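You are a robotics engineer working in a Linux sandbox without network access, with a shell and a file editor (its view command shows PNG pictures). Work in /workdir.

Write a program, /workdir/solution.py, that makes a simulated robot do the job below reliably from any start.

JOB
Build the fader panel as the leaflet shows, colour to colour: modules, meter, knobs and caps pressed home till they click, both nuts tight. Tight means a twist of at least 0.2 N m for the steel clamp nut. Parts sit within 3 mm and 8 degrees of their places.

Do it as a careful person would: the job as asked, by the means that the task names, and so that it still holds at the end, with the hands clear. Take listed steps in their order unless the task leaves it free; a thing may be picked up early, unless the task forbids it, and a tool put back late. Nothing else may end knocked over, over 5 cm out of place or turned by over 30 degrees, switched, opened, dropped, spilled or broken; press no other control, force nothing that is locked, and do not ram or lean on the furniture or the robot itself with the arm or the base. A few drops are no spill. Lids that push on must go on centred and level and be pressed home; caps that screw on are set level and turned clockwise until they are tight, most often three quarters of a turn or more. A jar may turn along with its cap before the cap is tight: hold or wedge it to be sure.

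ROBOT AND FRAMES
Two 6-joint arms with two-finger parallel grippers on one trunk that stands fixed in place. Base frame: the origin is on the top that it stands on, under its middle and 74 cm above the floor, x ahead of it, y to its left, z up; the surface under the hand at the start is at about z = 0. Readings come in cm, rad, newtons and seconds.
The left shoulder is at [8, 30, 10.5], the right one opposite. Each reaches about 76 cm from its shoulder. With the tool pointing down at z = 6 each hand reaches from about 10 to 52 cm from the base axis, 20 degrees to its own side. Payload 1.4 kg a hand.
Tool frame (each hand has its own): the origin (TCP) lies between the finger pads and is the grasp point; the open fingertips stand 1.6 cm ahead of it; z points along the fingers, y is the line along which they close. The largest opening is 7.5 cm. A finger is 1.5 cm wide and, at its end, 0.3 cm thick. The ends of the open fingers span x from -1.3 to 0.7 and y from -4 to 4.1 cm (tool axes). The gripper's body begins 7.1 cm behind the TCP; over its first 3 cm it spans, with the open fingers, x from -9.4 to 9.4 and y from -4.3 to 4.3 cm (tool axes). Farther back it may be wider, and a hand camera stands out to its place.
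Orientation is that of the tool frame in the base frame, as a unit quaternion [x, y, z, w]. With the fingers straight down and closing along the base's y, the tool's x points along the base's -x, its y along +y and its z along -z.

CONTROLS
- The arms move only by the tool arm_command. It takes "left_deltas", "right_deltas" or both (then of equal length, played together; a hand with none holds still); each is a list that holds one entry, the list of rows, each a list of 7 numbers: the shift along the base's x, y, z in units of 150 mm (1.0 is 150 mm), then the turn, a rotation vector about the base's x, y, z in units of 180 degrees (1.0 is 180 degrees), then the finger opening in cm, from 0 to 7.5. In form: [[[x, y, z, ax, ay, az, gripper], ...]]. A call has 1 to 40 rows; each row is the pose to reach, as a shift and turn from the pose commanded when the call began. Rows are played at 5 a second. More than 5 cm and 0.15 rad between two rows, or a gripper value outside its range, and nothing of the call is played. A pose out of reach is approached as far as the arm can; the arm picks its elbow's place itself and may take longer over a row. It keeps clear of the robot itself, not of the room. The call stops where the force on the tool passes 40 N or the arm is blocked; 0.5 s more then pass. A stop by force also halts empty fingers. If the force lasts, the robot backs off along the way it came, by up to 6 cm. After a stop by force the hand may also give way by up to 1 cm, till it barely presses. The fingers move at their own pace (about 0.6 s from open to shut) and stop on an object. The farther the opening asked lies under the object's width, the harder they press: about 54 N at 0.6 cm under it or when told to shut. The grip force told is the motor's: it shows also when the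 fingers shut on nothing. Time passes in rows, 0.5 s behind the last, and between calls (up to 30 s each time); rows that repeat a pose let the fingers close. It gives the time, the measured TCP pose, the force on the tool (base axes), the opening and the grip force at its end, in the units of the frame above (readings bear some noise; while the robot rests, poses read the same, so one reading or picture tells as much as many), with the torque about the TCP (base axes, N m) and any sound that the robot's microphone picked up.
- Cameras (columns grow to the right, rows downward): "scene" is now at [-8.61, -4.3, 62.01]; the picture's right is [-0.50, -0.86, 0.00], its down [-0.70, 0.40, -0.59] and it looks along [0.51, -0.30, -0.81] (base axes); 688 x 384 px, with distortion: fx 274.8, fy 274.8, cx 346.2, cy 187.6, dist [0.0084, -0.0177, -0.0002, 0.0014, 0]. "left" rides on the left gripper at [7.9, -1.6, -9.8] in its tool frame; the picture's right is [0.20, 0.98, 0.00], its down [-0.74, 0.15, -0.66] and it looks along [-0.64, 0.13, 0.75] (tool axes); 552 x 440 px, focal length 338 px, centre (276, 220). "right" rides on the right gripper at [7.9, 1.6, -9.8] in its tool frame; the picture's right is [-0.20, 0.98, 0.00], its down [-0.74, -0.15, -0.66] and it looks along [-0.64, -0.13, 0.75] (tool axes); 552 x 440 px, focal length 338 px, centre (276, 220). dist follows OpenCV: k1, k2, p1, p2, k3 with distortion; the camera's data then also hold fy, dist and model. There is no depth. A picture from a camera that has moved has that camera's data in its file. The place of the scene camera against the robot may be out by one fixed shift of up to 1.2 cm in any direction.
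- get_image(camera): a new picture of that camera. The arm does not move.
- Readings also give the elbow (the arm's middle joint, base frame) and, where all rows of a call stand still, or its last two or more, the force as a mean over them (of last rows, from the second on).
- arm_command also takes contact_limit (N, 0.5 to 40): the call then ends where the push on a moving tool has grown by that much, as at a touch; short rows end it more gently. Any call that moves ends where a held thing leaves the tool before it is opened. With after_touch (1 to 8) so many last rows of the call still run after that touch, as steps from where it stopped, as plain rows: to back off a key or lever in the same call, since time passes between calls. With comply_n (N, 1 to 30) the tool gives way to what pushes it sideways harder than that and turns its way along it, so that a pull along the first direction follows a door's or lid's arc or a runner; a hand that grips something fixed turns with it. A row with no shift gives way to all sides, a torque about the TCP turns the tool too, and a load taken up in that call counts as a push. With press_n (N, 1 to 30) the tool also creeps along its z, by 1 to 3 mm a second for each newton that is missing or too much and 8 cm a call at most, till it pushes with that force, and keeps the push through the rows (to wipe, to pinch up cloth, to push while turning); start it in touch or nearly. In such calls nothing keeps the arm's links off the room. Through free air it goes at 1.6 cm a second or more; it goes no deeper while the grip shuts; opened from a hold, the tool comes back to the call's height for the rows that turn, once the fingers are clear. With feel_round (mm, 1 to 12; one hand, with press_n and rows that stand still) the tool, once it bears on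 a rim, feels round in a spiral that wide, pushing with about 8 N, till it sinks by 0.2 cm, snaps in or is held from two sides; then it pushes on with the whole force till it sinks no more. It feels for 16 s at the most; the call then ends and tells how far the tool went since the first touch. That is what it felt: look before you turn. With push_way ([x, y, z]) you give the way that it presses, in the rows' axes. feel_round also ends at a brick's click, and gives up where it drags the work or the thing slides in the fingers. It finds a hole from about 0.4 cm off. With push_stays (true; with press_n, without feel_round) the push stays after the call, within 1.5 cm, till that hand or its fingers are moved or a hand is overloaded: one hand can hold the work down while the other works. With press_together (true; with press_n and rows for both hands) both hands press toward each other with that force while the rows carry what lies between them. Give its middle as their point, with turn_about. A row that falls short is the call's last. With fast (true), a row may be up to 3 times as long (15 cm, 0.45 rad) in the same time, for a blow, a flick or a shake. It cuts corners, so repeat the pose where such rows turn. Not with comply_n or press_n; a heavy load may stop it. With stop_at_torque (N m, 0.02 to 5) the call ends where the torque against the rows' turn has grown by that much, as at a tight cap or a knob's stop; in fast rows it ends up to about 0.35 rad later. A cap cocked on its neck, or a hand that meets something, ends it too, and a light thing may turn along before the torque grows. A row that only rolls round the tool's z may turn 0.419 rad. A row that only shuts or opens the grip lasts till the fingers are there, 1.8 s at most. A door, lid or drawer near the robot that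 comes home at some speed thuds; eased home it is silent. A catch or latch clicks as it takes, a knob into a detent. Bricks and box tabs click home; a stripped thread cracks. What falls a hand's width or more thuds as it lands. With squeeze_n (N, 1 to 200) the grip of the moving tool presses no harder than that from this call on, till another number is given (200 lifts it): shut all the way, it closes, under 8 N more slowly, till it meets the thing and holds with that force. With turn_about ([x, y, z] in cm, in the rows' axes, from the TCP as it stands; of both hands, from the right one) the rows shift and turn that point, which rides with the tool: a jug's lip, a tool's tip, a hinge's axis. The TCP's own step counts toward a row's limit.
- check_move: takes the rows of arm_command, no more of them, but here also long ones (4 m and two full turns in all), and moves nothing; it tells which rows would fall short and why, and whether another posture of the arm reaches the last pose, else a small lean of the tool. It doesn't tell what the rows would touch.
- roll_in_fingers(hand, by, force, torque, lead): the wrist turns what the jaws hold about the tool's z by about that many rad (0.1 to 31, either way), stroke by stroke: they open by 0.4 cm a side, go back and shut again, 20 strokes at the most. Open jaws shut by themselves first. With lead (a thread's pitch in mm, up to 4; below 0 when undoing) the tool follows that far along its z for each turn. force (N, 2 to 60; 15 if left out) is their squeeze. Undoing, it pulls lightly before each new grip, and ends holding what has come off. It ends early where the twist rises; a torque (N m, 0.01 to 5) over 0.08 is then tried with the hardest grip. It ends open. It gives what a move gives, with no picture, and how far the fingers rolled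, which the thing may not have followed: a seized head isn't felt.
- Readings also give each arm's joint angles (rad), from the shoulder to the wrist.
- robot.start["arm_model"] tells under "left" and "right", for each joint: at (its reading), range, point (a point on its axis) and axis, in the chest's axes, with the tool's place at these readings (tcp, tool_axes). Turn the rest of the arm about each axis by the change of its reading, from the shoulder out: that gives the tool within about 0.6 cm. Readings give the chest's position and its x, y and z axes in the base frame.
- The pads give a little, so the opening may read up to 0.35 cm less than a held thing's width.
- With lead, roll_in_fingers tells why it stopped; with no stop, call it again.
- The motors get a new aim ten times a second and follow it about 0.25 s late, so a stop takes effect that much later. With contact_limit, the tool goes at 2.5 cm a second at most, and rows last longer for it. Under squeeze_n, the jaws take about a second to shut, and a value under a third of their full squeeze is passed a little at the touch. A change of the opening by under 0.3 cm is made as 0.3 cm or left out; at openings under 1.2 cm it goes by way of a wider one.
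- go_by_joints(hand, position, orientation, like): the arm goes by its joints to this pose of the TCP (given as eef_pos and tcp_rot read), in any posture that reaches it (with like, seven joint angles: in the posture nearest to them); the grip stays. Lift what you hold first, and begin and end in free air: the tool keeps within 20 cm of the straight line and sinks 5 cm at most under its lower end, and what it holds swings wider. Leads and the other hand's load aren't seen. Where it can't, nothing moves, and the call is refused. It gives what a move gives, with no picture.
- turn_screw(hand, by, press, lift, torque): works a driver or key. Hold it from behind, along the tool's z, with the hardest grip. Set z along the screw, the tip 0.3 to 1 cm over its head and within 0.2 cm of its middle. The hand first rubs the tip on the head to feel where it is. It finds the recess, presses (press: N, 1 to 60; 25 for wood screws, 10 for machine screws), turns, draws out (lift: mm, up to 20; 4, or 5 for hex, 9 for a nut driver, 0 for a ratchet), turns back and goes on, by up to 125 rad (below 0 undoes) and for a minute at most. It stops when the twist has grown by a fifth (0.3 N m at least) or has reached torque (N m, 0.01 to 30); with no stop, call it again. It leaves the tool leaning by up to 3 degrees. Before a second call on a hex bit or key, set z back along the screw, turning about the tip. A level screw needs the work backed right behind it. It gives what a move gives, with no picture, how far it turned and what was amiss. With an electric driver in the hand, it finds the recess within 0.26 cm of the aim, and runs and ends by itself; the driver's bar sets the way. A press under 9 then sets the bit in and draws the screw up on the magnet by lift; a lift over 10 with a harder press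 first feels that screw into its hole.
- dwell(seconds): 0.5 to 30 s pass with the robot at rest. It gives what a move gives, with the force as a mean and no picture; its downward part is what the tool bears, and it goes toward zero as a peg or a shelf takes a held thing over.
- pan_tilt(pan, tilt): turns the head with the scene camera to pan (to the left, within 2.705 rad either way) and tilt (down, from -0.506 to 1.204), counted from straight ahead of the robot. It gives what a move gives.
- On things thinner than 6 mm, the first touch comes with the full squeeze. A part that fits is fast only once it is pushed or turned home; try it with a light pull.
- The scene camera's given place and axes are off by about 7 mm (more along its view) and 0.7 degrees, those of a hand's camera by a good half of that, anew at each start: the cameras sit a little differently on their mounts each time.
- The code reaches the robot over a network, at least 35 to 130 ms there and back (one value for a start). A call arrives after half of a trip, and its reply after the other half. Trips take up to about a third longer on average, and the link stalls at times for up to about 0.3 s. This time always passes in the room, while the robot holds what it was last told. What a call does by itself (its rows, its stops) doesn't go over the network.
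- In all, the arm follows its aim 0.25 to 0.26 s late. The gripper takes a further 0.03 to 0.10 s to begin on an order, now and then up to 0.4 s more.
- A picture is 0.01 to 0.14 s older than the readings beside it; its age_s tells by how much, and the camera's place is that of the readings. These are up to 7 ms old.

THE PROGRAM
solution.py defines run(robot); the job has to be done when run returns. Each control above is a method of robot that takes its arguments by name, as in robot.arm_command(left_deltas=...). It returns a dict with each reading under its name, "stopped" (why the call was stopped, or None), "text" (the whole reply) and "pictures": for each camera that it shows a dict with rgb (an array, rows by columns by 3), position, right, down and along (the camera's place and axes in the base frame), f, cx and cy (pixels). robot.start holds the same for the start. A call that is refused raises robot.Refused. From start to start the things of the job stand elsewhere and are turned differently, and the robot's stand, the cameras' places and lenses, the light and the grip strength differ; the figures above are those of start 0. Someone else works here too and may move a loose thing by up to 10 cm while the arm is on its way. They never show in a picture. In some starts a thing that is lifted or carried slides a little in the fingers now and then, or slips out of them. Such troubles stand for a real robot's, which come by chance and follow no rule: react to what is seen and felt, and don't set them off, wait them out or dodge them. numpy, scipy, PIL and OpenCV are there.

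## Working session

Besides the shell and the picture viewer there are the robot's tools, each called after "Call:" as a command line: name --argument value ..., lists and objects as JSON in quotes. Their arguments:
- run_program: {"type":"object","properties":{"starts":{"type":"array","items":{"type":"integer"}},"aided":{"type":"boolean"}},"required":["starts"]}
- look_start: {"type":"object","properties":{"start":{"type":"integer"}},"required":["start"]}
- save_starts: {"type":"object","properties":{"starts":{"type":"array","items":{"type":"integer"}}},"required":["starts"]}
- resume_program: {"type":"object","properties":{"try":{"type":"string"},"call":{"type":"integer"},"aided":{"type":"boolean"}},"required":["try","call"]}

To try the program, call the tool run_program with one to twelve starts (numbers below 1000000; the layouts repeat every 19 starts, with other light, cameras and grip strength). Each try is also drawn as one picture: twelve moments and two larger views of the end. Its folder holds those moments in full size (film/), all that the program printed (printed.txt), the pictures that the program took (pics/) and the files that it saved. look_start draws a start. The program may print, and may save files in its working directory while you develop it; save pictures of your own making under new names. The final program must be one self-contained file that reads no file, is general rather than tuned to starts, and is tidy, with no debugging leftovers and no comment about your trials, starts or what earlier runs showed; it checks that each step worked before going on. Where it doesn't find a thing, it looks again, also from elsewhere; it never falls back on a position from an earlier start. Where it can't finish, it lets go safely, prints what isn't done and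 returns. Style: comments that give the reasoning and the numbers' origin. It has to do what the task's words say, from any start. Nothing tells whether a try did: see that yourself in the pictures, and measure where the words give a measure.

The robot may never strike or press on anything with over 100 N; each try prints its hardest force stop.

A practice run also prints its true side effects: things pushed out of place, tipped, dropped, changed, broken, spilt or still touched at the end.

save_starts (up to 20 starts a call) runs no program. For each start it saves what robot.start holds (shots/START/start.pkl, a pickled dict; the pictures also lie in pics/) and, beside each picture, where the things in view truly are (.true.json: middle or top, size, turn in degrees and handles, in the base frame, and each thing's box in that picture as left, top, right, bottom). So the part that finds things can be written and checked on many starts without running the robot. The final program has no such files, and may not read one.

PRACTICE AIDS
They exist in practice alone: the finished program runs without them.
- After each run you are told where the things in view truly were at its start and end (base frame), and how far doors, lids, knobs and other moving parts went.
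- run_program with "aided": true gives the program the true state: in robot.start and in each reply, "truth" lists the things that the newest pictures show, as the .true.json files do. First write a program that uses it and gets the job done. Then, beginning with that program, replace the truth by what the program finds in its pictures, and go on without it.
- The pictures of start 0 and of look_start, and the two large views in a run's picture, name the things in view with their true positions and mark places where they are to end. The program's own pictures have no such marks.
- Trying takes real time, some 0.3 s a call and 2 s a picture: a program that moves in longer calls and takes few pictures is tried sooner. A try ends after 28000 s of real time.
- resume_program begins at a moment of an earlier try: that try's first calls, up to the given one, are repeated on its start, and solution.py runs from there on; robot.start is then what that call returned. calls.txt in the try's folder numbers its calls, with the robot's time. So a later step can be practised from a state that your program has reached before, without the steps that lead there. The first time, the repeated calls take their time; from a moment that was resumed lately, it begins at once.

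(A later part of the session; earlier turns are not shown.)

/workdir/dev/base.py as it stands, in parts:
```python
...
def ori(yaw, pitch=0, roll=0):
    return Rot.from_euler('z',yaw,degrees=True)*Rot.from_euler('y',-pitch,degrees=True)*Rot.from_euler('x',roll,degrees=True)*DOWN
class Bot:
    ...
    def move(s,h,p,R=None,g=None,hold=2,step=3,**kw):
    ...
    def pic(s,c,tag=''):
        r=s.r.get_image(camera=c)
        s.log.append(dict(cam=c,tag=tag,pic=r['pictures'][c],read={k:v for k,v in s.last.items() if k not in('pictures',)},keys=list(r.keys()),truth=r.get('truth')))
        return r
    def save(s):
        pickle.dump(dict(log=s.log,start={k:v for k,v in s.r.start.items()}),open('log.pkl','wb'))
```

View /workdir/view/a.png

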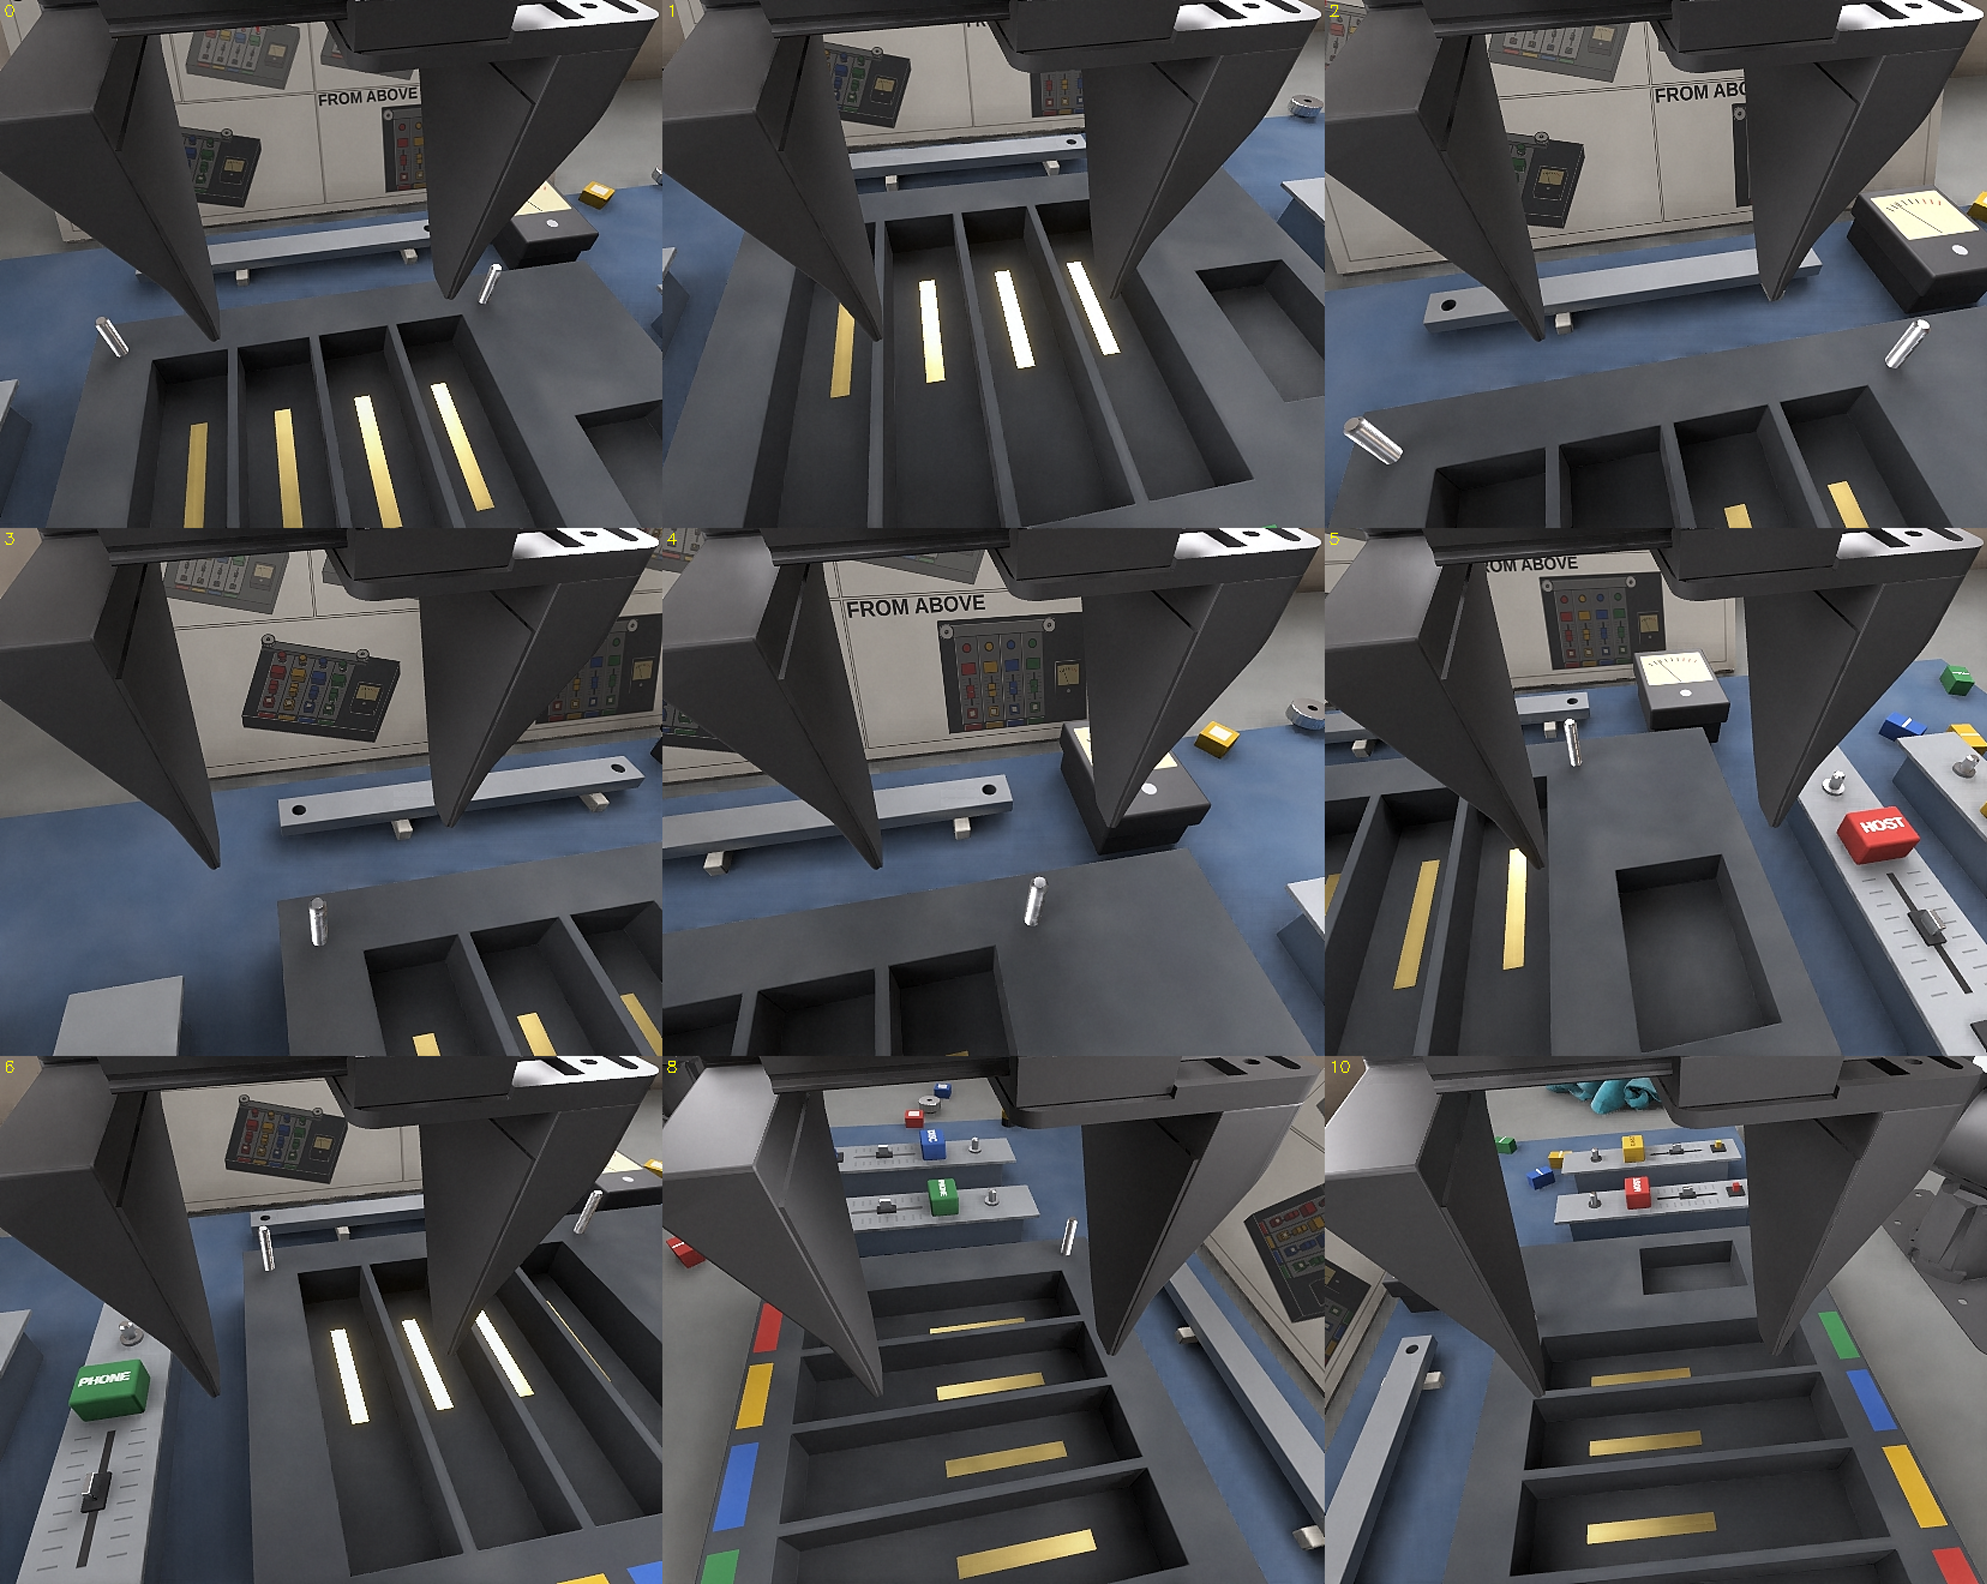

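View /workdir/view/b.png

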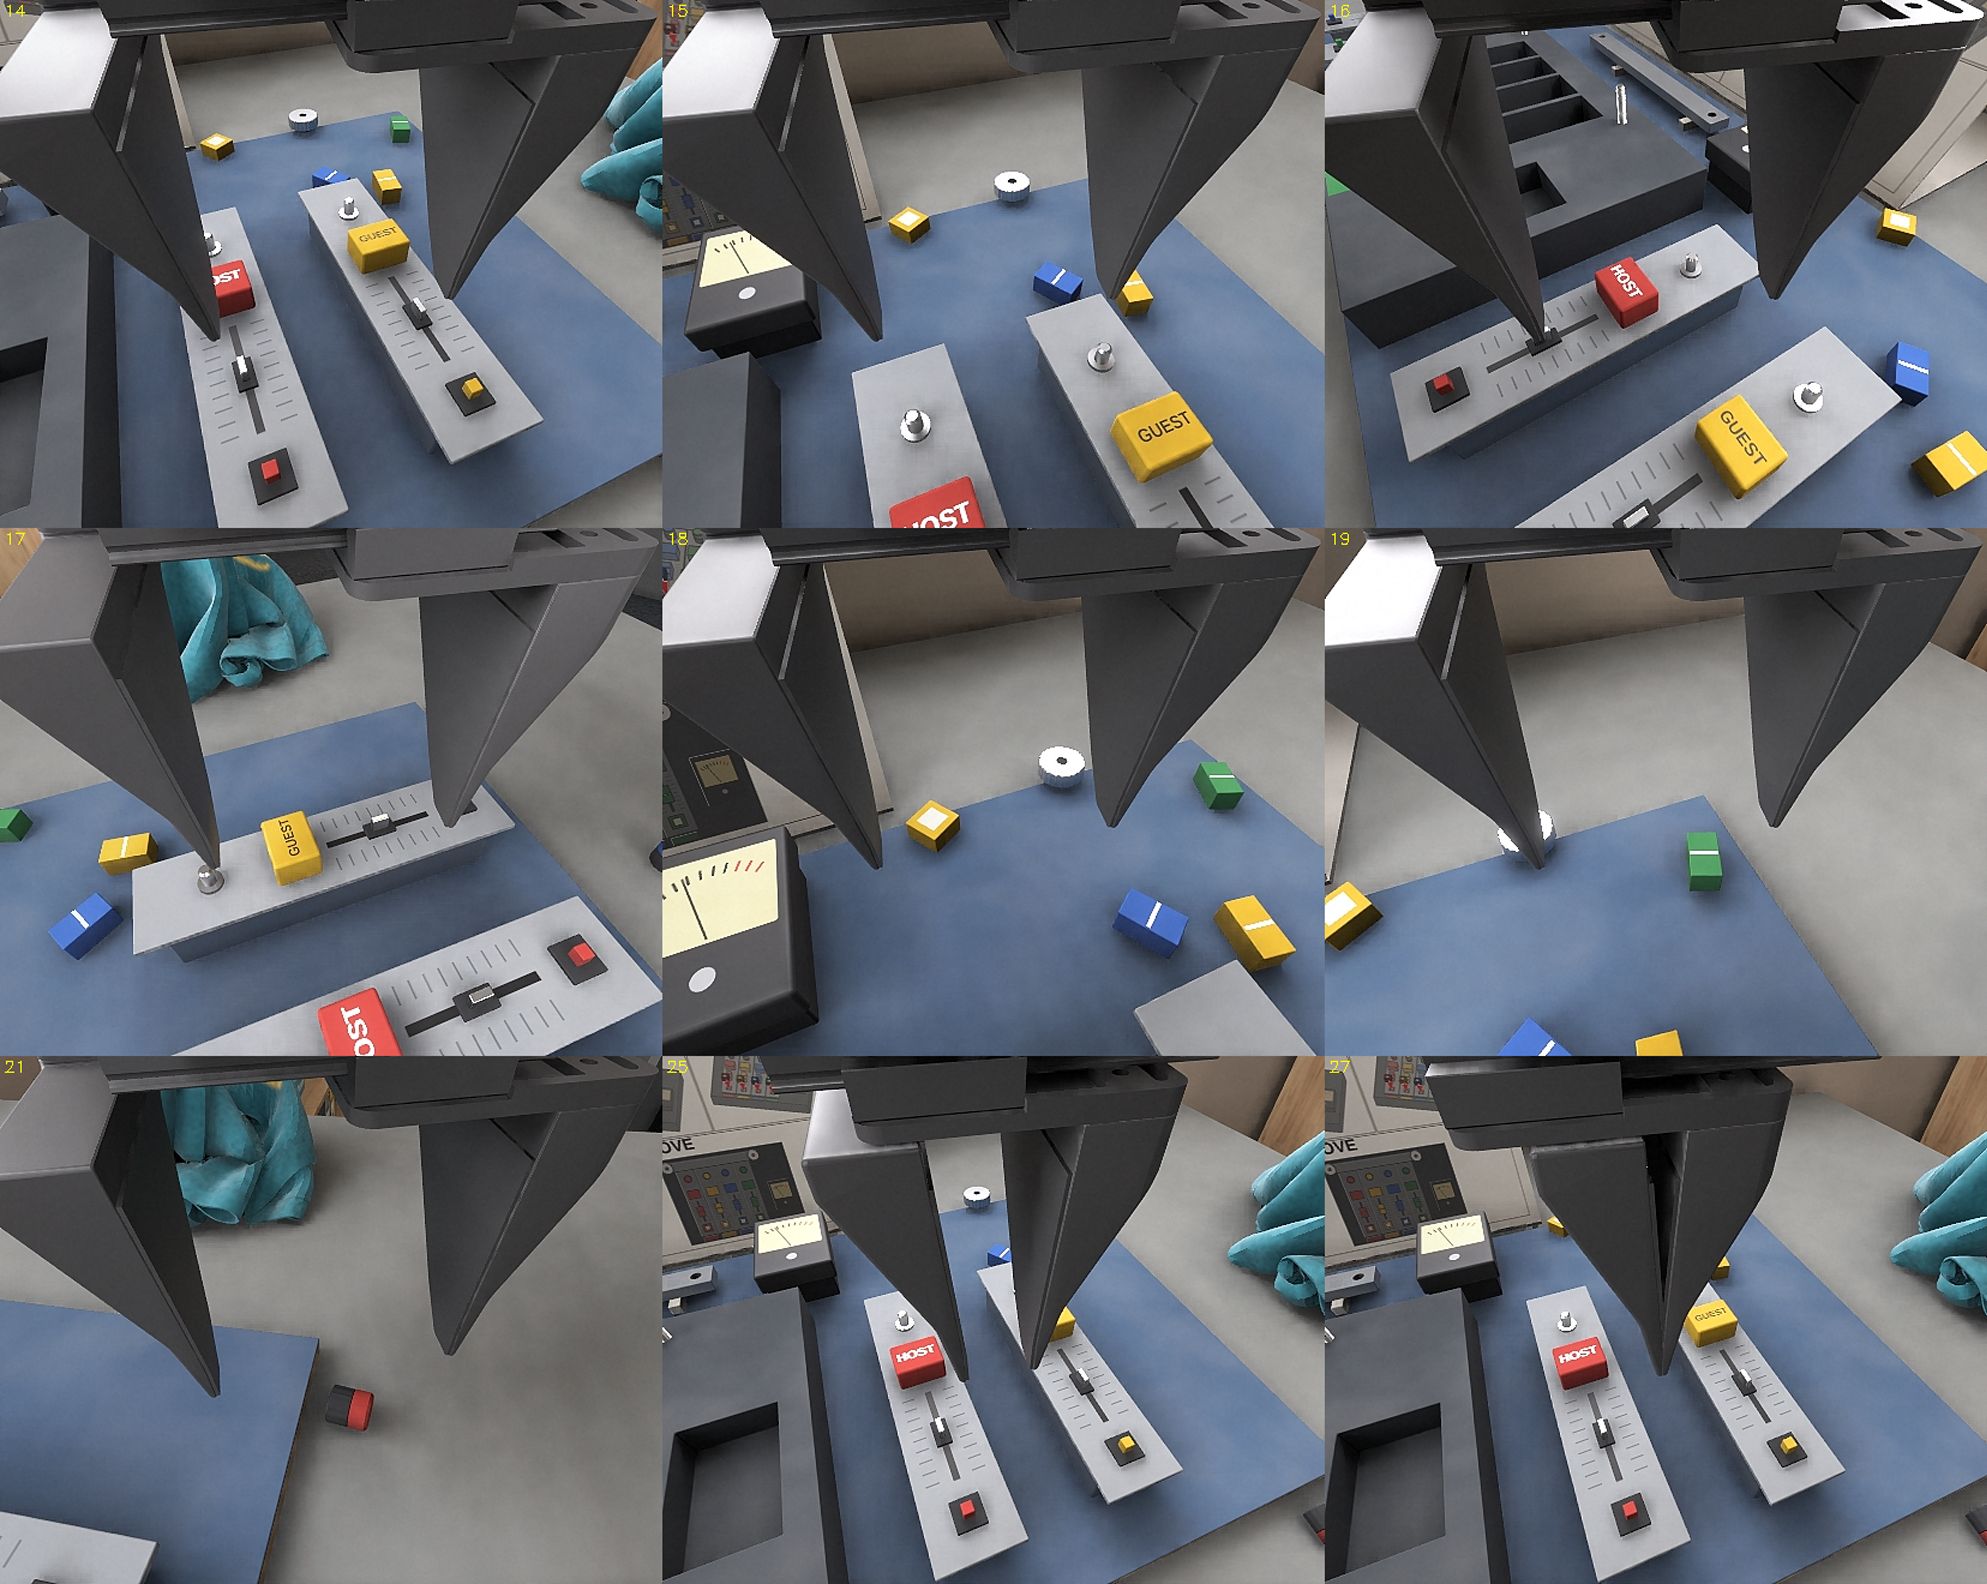

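```bash
cd /workdir; cat > dev/ba0.py <<'E'
# corners read from the montage (rotated 180, scale 1.2, 3 columns) -> first bundle adjustment
import pickle,numpy as np,cv2
from scipy.optimize import least_squares
from scipy.spatial.transform import Rotation as Rot
L=pickle.load(open('/workdir/runs/004_start2/log.pkl','rb'))['log']
tiles={0:(0,0),1:(1,0),2:(2,0),3:(0,1),4:(1,1),5:(2,1),6:(0,2),8:(1,2),10:(2,2)}
def px(i,u,v):
    c,r=tiles[i]; return np.array([551-((u+.5)/1.2-.5-c*552),439-((v+.5)/1.2-.5-r*440)])
P0=dict(H=4,bx1=7,bx0=-7,bw=1.8,pitch=4.2,gx0=-1,gx1=5,gw=.4,fz=1.2,cx1=11,cx0=-11,cy1=11,cy0=-18,sx=8.2,sy=9.8,sz=6,mx0=-6,mx1=0,my0=-15.5,my1=-11.5,tx0=-10.3,tx1=-9,tw=1.7,barx=17,barz=2.7,bary=9.8)
def pt(n,p):
    k=n.split()
    if k[0]=='b': return [p['bx'+k[2]],(1.5-int(k[1]))*p['pitch']+(1 if k[3]=='l' else -1)*p['bw'],p['H']]
    if k[0]=='g': return [p['gx'+k[2]],(1.5-int(k[1]))*p['pitch']+(1 if k[3]=='l' else -1)*p['gw'],p['fz']]
    if k[0]=='t': return [p['tx'+k[2]],(1.5-int(k[1]))*p['pitch']+(1 if k[3]=='l' else -1)*p['tw'],p['H']]
    if k[0]=='c': return [p['cx'+k[1]],p['cy'+k[2]],p['H']]
    if k[0]=='m': return [p['mx'+k[1]],p['my'+k[2]],p['H']]
    if k[0]=='s': return [p['sx'],p['sy']*(1 if k[1]=='l' else -1),p['sz'] if k[2]=='t' else p['H']]
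    if k[0]=='h': return [p['barx'],p['bary']*(1 if k[1]=='l' else -1),2.7]
    if k[0]=='r': return [p['barx']+float(k[1]),10.8*(1 if k[2]=='l' else -1),2.7]
obs={0:{'b 0 1 l':(157,360),'b 0 1 r':(229,349),'b 1 1 l':(237,348),'b 1 1 r':(310,337),'b 2 1 l':(318,336),'b 2 1 r':(388,326),'b 3 1 l':(397,325),'b 3 1 r':(461,315),'g 0 1 l':(192,425),'g 0 1 r':(207,422),'g 3 1 l':(431,385),'g 3 1 r':(445,382),'g 3 0 l':(476,511),'g 3 0 r':(494,508),'m 1 1':(575,415),'s l t':(102,321),'s r t':(496,268),'s l b':(122,351),'s r b':(484,300)},
1:{'b 1 1 l':(885,221),'b 1 1 r':(953,213),'b 2 1 l':(961,212),'b 2 1 r':(1025,205),'b 3 1 l':(1034,204),'b 3 0 r':(1253,479),'b 3 0 l':(1149,500),'b 2 0 r':(1135,503),'g 1 1 l':(920,282),'g 1 1 r':(934,280),'g 1 0 l':(927,383),'g 1 0 r':(944,380),'g 3 0 l':(1102,355),'g 3 0 r':(1119,352),'g 3 1 l':(1067,264),'g 0 0 l':(831,398),'m 1 1':(1196,270),'m 1 0':(1282,260),'m 0 1':(1284,402),'h r':(1073,142)},
2:{'b 0 1 l':(1435,468),'b 0 1 r':(1545,448),'b 1 1 l':(1559,446),'b 1 1 r':(1661,426),'b 2 1 l':(1675,424),'b 2 1 r':(1770,406),'b 3 1 l':(1782,403),'b 3 1 r':(1868,386),'s l t':(1353,426),'s r t':(1923,326),'s l b':(1394,455),'s r b':(1893,362),'h l':(1448,305),'r -1 l':(1424,324),'r 1 l':(1430,294),'g 3 1 l':(1828,486)},
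3:{'b 0 1 l':(364,951),'b 0 1 r':(458,934),'b 1 1 l':(470,932),'b 1 1 r':(559,917),'b 2 1 l':(571,915),'b 2 1 r':(652,901),'s l t':(318,904),'s l b':(320,940),'h l':(299,810),'h r':(618,768),'c 1 1':(278,901),'r -1 l':(280,826),'r 1 l':(279,799),'r -1 r':(644,779),'r 1 r':(621,757),'g 0 1 l':(413,1037),'g 1 1 l':(517,1016)},
4:{'b 3 1 r':(997,946),'b 3 1 l':(889,966),'b 2 1 r':(875,969),'b 2 1 l':(758,991),'b 1 1 r':(742,994),'s r t':(1040,883),'s r b':(1032,920),'h r':(989,790),'c 1 0':(1187,848),'r -1 r':(1013,800),'r 1 r':(1004,775)},
5:{'m 1 1':(1615,871),'m 1 0':(1722,855),'m 0 0':(1782,1021),'m 0 1':(1641,1051),'c 1 0':(1706,728),'b 3 1 r':(1548,776),'s r t':(1569,723),'s r b':(1576,762),'h r':(1572,702),'g 3 0 l':(1503,970),'g 3 0 r':(1522,967),'g 2 0 l':(1394,991),'g 2 0 r':(1414,987),'g 2 1 r':(1439,860),'g 2 1 l':(1423,862)},
6:{'b 0 1 l':(298,1273),'b 0 1 r':(360,1266),'b 1 1 l':(368,1265),'b 0 0 l':(349,1577),'b 0 0 r':(463,1552),'b 1 0 l':(477,1549),'b 1 0 r':(583,1527),'b 2 0 l':(595,1525),'g 0 1 l':(331,1331),'g 0 0 l':(351,1424),'g 0 0 r':(368,1421),'g 1 0 r':(453,1408),'s l t':(264,1230),'s l b':(269,1267),'s r t':(597,1195),'c 1 1':(243,1249),'h l':(264,1218),'t 2 1 l':(627,1568),'t 1 1 r':(601,1574)},
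8:{'b 0 1 l':(1061,1271),'b 0 1 r':(1078,1316),'b 1 1 l':(1080,1322),'b 2 1 r':(1141,1455),'b 3 1 l':(1146,1468),'b 3 1 r':(1188,1564),'b 2 0 l':(794,1434),'b 2 0 r':(778,1538),'t 1 1 l':(773,1363),'t 1 0 l':(745,1367),'t 1 1 r':(761,1424),'t 1 0 r':(736,1430),'t 2 1 l':(758,1442),'t 2 0 l':(727,1447),'t 2 1 r':(744,1525),'t 2 0 r':(713,1532),'g 3 1 l':(1091,1530),'g 3 1 r':(1096,1549),'g 3 0 l':(957,1557),'g 3 0 r':(959,1579),'s l t':(1073,1220),'s l b':(1067,1251)},
10:{'m 1 1':(1641,1293),'m 1 0':(1641,1246),'m 0 0':(1732,1239),'m 0 1':(1747,1282),'b 2 1 r':(1539,1400),'b 1 1 r':(1527,1474),'b 1 1 l':(1511,1574),'b 1 0 r':(1846,1435),'b 1 0 l':(1885,1534),'t 1 1 r':(1882,1447),'t 1 0 r':(1909,1444),'t 1 0 l':(1947,1524),'t 1 1 l':(1919,1528),'t 2 1 r':(1844,1373),'t 2 0 l':(1896,1427),'h r':(1412,1350),'g 1 1 r':(1589,1526),'g 1 0 l':(1716,1529)}}
keys=[k for k in P0 if k not in('barx','barz','cx0')]; ids=list(obs)
def cam(i):
    p=L[i]['pic']; return np.array(p['position'])-[29.5,-13.5,0],Rot.from_matrix(np.c_[p['right'],p['down'],p['along']])
def res(x):
    p=dict(P0); p.update(zip(keys,x)); out=[]
    for j,i in enumerate(ids):
        d=x[len(keys)+6*j:][:6]; c,R=cam(i); R=Rot.from_rotvec(d[3:])*R; c=c+d[:3]; k=L[i]['pic']
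        for n,uv in obs[i].items():
            q=R.inv().apply(np.array(pt(n,p))-c); out+=list(k['f']*q[:2]/q[2]+[k['cx']-.5,k['cy']-.5]-px(i,*uv))
    return np.array(out)
s=least_squares(res,np.r_[[P0[k] for k in keys],np.zeros(6*len(ids))],loss='soft_l1')
print({k:round(float(v),2) for k,v in zip(keys,s.x)},'rms',np.sqrt(np.mean(s.fun**2)),np.abs(s.fun).max())
for j,i in enumerate(ids):
    d=s.x[len(keys)+6*j:][:6]; c,R=cam(i); tcp=np.array(L[i]['read']['right_eef_pos'])-[29.5,-13.5,0]
    print(i,'cam',d[:3].round(2),'rot',np.degrees(d[3:]).round(2),'tcp',(c+d[:3]+Rot.from_rotvec(d[3:]).apply(tcp-c)-tcp).round(2),L[i]['read']['right_joint angles'],L[i]['pic']['f'])
E
python3 dev/ba0.py
```

```text
{'H': 4.47, 'bx1': 7.97, 'bx0': -7.1, 'bw': 1.86, 'pitch': 4.2, 'gx0': -0.59, 'gx1': 5.44, 'gw': 0.39, 'fz': 1.98, 'cx1': 10.61, 'cy1': 11.17, 'cy0': -17.29, 'sx': 8.74, 'sy': 9.71, 'sz': 7.08, 'mx0': -4.87, 'mx1': 1.79, 'my0': -15.68, 'my1': -10.96, 'tx0': -9.61, 'tx1': -8.43, 'tw': 1.67, 'bary': 9.74} rms 1.190767288718294 11.447057870798176
0 cam [-0.4   0.24 -0.56] rot [-0.7  -2.66  1.43] tcp [ 0.08  0.33 -0.16] [0.459, 0.33, 0.0, 1.415, 1.388, 1.564, 0.449] 338.1
1 cam [-0.26  0.22 -0.63] rot [-0.73 -2.32  1.31] tcp [ 0.17  0.27 -0.29] [0.541, 0.164, 0.0, 1.759, 1.236, 1.564, 0.534] 338.1
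2 cam [-0.36  0.43 -0.57] rot [-0.97 -2.53  1.35] tcp [ 0.1   0.46 -0.19] [0.396, 0.557, 0.0, 1.201, 1.372, 1.566, 0.407] 338.1
3 cam [-0.45  0.54 -0.6 ] rot [-0.77 -2.76  1.39] tcp [ 0.05  0.61 -0.19] [0.578, 0.785, 0.0, 0.819, 1.524, 1.566, 0.565] 338.1
4 cam [-0.33  0.37 -0.49] rot [-1.91 -2.04  1.02] tcp [ 0.05  0.18 -0.16] [0.204, 0.494, 0.0, 1.333, 1.337, 1.571, 0.218] 338.1
5 cam [-0.33  0.13 -0.59] rot [-1.48 -2.11  1.47] tcp [ 0.08  0.08 -0.25] [0.145, 0.073, 0.0, 1.85, 1.229, 1.573, 0.155] 338.1
6 cam [-0.47  0.36 -0.78] rot [-0.52 -3.08  1.41] tcp [ 0.08  0.47 -0.33] [0.738, 0.311, 0.0, 1.56, 1.262, 1.564, 0.728] 338.1
8 cam [-0.56  0.87  0.09] rot [-1.22 -3.19  1.19] tcp [-0.17  0.7   0.02] [0.637, 0.164, 0.0, 1.674, 1.318, 1.567, -0.922] 338.1
10 cam [-0.91  0.11 -0.05] rot [-0.27 -3.54  1.34] tcp [-0.12  0.05 -0.04] [0.428, 0.031, 0.0, 1.77, 1.344, 1.569, 1.899] 338.1
```

```bash
cd /workdir; cat > dev/kin.py <<'E'
import numpy as np, pickle
from scipy.spatial.transform import Rotation as Rot
from scipy.optimize import least_squares
class Kin:
    def __init__(s,start,h):
        m=start['arm_model'][h]; k=[0,1,3,4,5,6]
        s.at=np.array(m['at'])[k]; s.pt=np.array(m['point'])[k]+start['chest position']; s.ax=np.array(m['axis'])[k]; s.ax/=np.linalg.norm(s.ax,axis=1)[:,None]
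        s.rng=np.array(m['range'])[k]; s.T0=np.eye(4); s.T0[:3,:3]=Rot.from_matrix(np.array(m['tool_axes']).T).as_matrix(); s.T0[:3,3]=np.array(m['tcp'])+start['chest position']
    def fk(s,q,full=False):
        T=np.eye(4); A=[];P=[]
        for a,p,d in zip(s.ax,s.pt,np.asarray(q)-s.at):
            A.append(T[:3,:3]@a); P.append(T[:3,:3]@p+T[:3,3])
            E=np.eye(4); E[:3,:3]=Rot.from_rotvec(a*d).as_matrix(); E[:3,3]=p-E[:3,:3]@p; T=T@E
        return (T@s.T0,np.array(A),np.array(P)) if full else T@s.T0
    def ik(s,p,R,q0=None):
        def f(q):
            T=s.fk(q); return np.r_[T[:3,3]-p,20*(Rot.from_matrix(T[:3,:3])*R.inv()).as_rotvec()]
        r=least_squares(f,s.at if q0 is None else q0,bounds=(s.rng[:,0]+.03,s.rng[:,1]-.03)); return r.x,np.linalg.norm(r.fun)
if __name__=='__main__':
    D=pickle.load(open('/workdir/runs/004_start2/log.pkl','rb')); K=Kin(D['start'],'right')
    for l in D['log'][:22:2]:
        r=l['read']; T=K.fk(np.array(r['right_joint angles'])[[0,1,3,4,5,6]])
        print((T[:3,3]-r['right_eef_pos']).round(2),np.degrees((Rot.from_matrix(T[:3,:3])*Rot.from_quat(r['right_tcp_rot']).inv()).as_rotvec()).round(2),
              np.round(np.array(l['pic']['position'])-r['right_eef_pos'],2)@Rot.from_quat(r['right_tcp_rot']).as_matrix())
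    np.set_printoptions(suppress=True,precision=4)
    for s in (0,2,5):
      st=pickle.load(open(f'/workdir/shots/{s}/start.pkl','rb'))
      for h in ('left','right'):
        K=Kin(st,h); T,A,P=K.fk([0,0,np.pi/2,0,np.pi/2,0],True); print(s,h,K.pt[0],st['chest position'],st['chest axes'],st['pictures'][h]['f'],st['pictures']['scene']['f']); 
        if s==0: print(T,A,P,sep='\n')
E
python3 dev/kin.py
```

```text
[-0.01  0.01 -0.05] [-0.01  0.07  0.01] [ 7.84691565  1.50700016 -9.83311575]
[ 0.01 -0.03 -0.02] [ 0.05 -0.05 -0.05] [ 7.86657328  1.50954157 -9.84110813]
[ 0.06 -0.02  0.04] [ 0.06 -0.12  0.01] [ 7.81097268  1.51281745 -9.85524678]
[ 0.03  0.01 -0.  ] [0.04 0.01 0.01] [ 7.85559227  1.55733326 -9.86105893]
[-0.    0.    0.01] [ 0.   -0.02 -0.02] [ 7.95375796  1.60025405 -9.85292958]
[0.01 0.02 0.01] [ 0.02 -0.1   0.05] [ 7.73420972  1.62736964 -9.83718802]
[ 0.03 -0.    0.01] [ 0.08 -0.1   0.06] [ 7.81875287  1.51378502 -9.83705538]
[ 0.01 -0.03  0.04] [-0.06  0.02 -0.01] [ 7.82069126  1.52955319 -9.88282122]
[-0.   -0.02 -0.02] [ 0.02  0.01 -0.07] [ 7.96317463  1.61369249 -9.86665325]
[-0.02 -0.04 -0.05] [-0.03  0.05 -0.  ] [ 7.84242673  1.51212907 -9.85611022]
[0.04 0.01 0.01] [-0.12  0.   -0.03] [ 7.7964714   1.59664537 -9.87469277]
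0 left [ 6.01 29.98  6.41] [0.01, -0.02, 10.5] [[1.0, 0.0, 0.0], [0.0, 1.0, 0.0], [0.0, 0.0, 1.0]] 338.1 274.8
[[-0.0001  0.0002  1.     56.5384]
 [ 0.0001  1.     -0.0002 29.9746]
 [-1.      0.0001 -0.0001 38.5047]
 [ 0.      0.      0.      1.    ]]
[[ 0.      0.     -1.    ]
 [ 0.0001  1.      0.    ]
 [ 0.0001  1.     -0.    ]
 [ 0.0001  1.      0.    ]
 [ 0.0001 -0.      1.    ]
 [-1.      0.0002  0.0001]]
[[ 6.01   29.98    6.41  ]
 [ 8.0101 29.9792 10.5   ]
 [ 8.0052 29.978  36.9028]
 [32.5061 29.9802 42.9049]
 [39.9124 29.977  46.858 ]
 [43.4369 29.9761 42.9073]]
0 right [  6.01 -30.02   6.41] [0.01, -0.02, 10.5] [[1.0, 0.0, 0.0], [0.0, 1.0, 0.0], [0.0, 0.0, 1.0]] 338.1 274.8
[[ -0.       0.0001   1.      56.5386]
 [ -0.0001   1.      -0.0001 -30.0238]
 [ -1.      -0.0001  -0.      38.497 ]
 [  0.       0.       0.       1.    ]]
[[ 0.      0.      1.    ]
 [ 0.0001  1.      0.    ]
 [ 0.0001  1.      0.    ]
 [ 0.0001  1.      0.    ]
 [-0.     -0.0001 -1.    ]
 [ 1.     -0.     -0.0001]]
[[  6.01   -30.02     6.41  ]
 [  8.0126 -30.0205  10.5   ]
 [  8.0124 -30.0154  36.8999]
 [ 32.5083 -30.018   42.9038]
 [ 39.9076 -30.0216  46.8469]
 [ 43.4389 -30.0183  42.9032]]
2 left [ 6.01 30.01  6.4 ] [0.01, 0.01, 10.49] [[1.0, 0.0, 0.0], [0.0, 1.0, 0.0], [0.0, 0.0, 1.0]] 338.1 282.9
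2 right [  6.01 -29.99   6.4 ] [0.01, 0.01, 10.49] [[1.0, 0.0, 0.0], [0.0, 1.0, 0.0], [0.0, 0.0, 1.0]] 338.1 282.9
5 left [ 6.   30.    6.43] [0.0, 0.0, 10.52] [[1.0, 0.0, 0.0], [0.0, 1.0, 0.0], [0.0, 0.0, 1.0]] 338.1 295.2
5 right [  6.   -30.     6.43] [0.0, 0.0, 10.52] [[1.0, 0.0, 0.0], [0.0, 1.0, 0.0], [0.0, 0.0, 1.0]] 338.1 295.2
```

```bash
cd /workdir; cat > solution.py <<'E'
import sys; sys.path.insert(0,'/workdir/dev')
from base import *
from kin import Kin
def run(robot):
    b=Bot(robot); t0=time.time()
    T={t['name']:t for t in robot.start['truth']}
    c=np.array(T['module clamp bar']['centre'])-[17,0,2.3]
    rng=np.random.default_rng(int(abs(robot.start['left_wrist_force'][0])*100+c[1]*7+1000))
    for h,sg in (('right',-1),('left',1)):
        K=Kin(robot.start,h)
        b.move(h,[28,sg*30,16],ori(0,10))
        for g in (5,3,1.8,0,7.5):
            b.move(h,[28,sg*30,16],g=g,hold=4); b.pic(h,f'g{g}')
        n=0
        for tries in range(3000):
            p=np.array([c[0]+rng.uniform(-14,12),c[1]+rng.uniform(-30,25),rng.uniform(9.5,17)])
            az=np.degrees(np.arctan2(p[1]-sg*30,p[0]-6))
            R=Rot.from_euler('z',az,degrees=True)*ori(0,rng.choice([0,0,0,rng.uniform(0,30)]),rng.choice([0,0,rng.uniform(-20,20)]))*Rot.from_euler('z',rng.uniform(-105,105),degrees=True)
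            cam=p+R.apply([7.9,0,-9.8]); al=R.apply([-.55,0,.83]); hit=cam+al*(4.5-cam[2])/al[2]-c
            if not(-9<hit[0]<9 and -15<hit[1]<9) or cam[2]<15 or np.hypot(p[0]-6,p[1]-sg*30)<18 or p[0]<18: continue
            q,e=K.ik(p,R)
            if e>0.05: continue
            # keep the roll away from its stop on the way
            p0,R0=b.cmd[h]; rv=(R*R0.inv()).as_rotvec()
            if any(K.ik(p0+(p-p0)*t,Rot.from_rotvec(rv*t)*R0,q)[1]>.05 for t in (.25,.5,.75)): continue
            b.move(h,p,R); b.pic(h,'cal'); n+=1
            if n>=22: break
        p0,R0=b.cmd[h]
        b.move(h,(p0+[28,sg*30,16])/2,Rot.from_euler('z',np.arctan2(p0[1]-sg*30,p0[0]-6)/2)*ori(0,15))
        b.move(h,[20,sg*45,16],ori(sg*30,10))
    print('real',time.time()-t0,t0)
    b.save()
E
```

```text
(no output)
```

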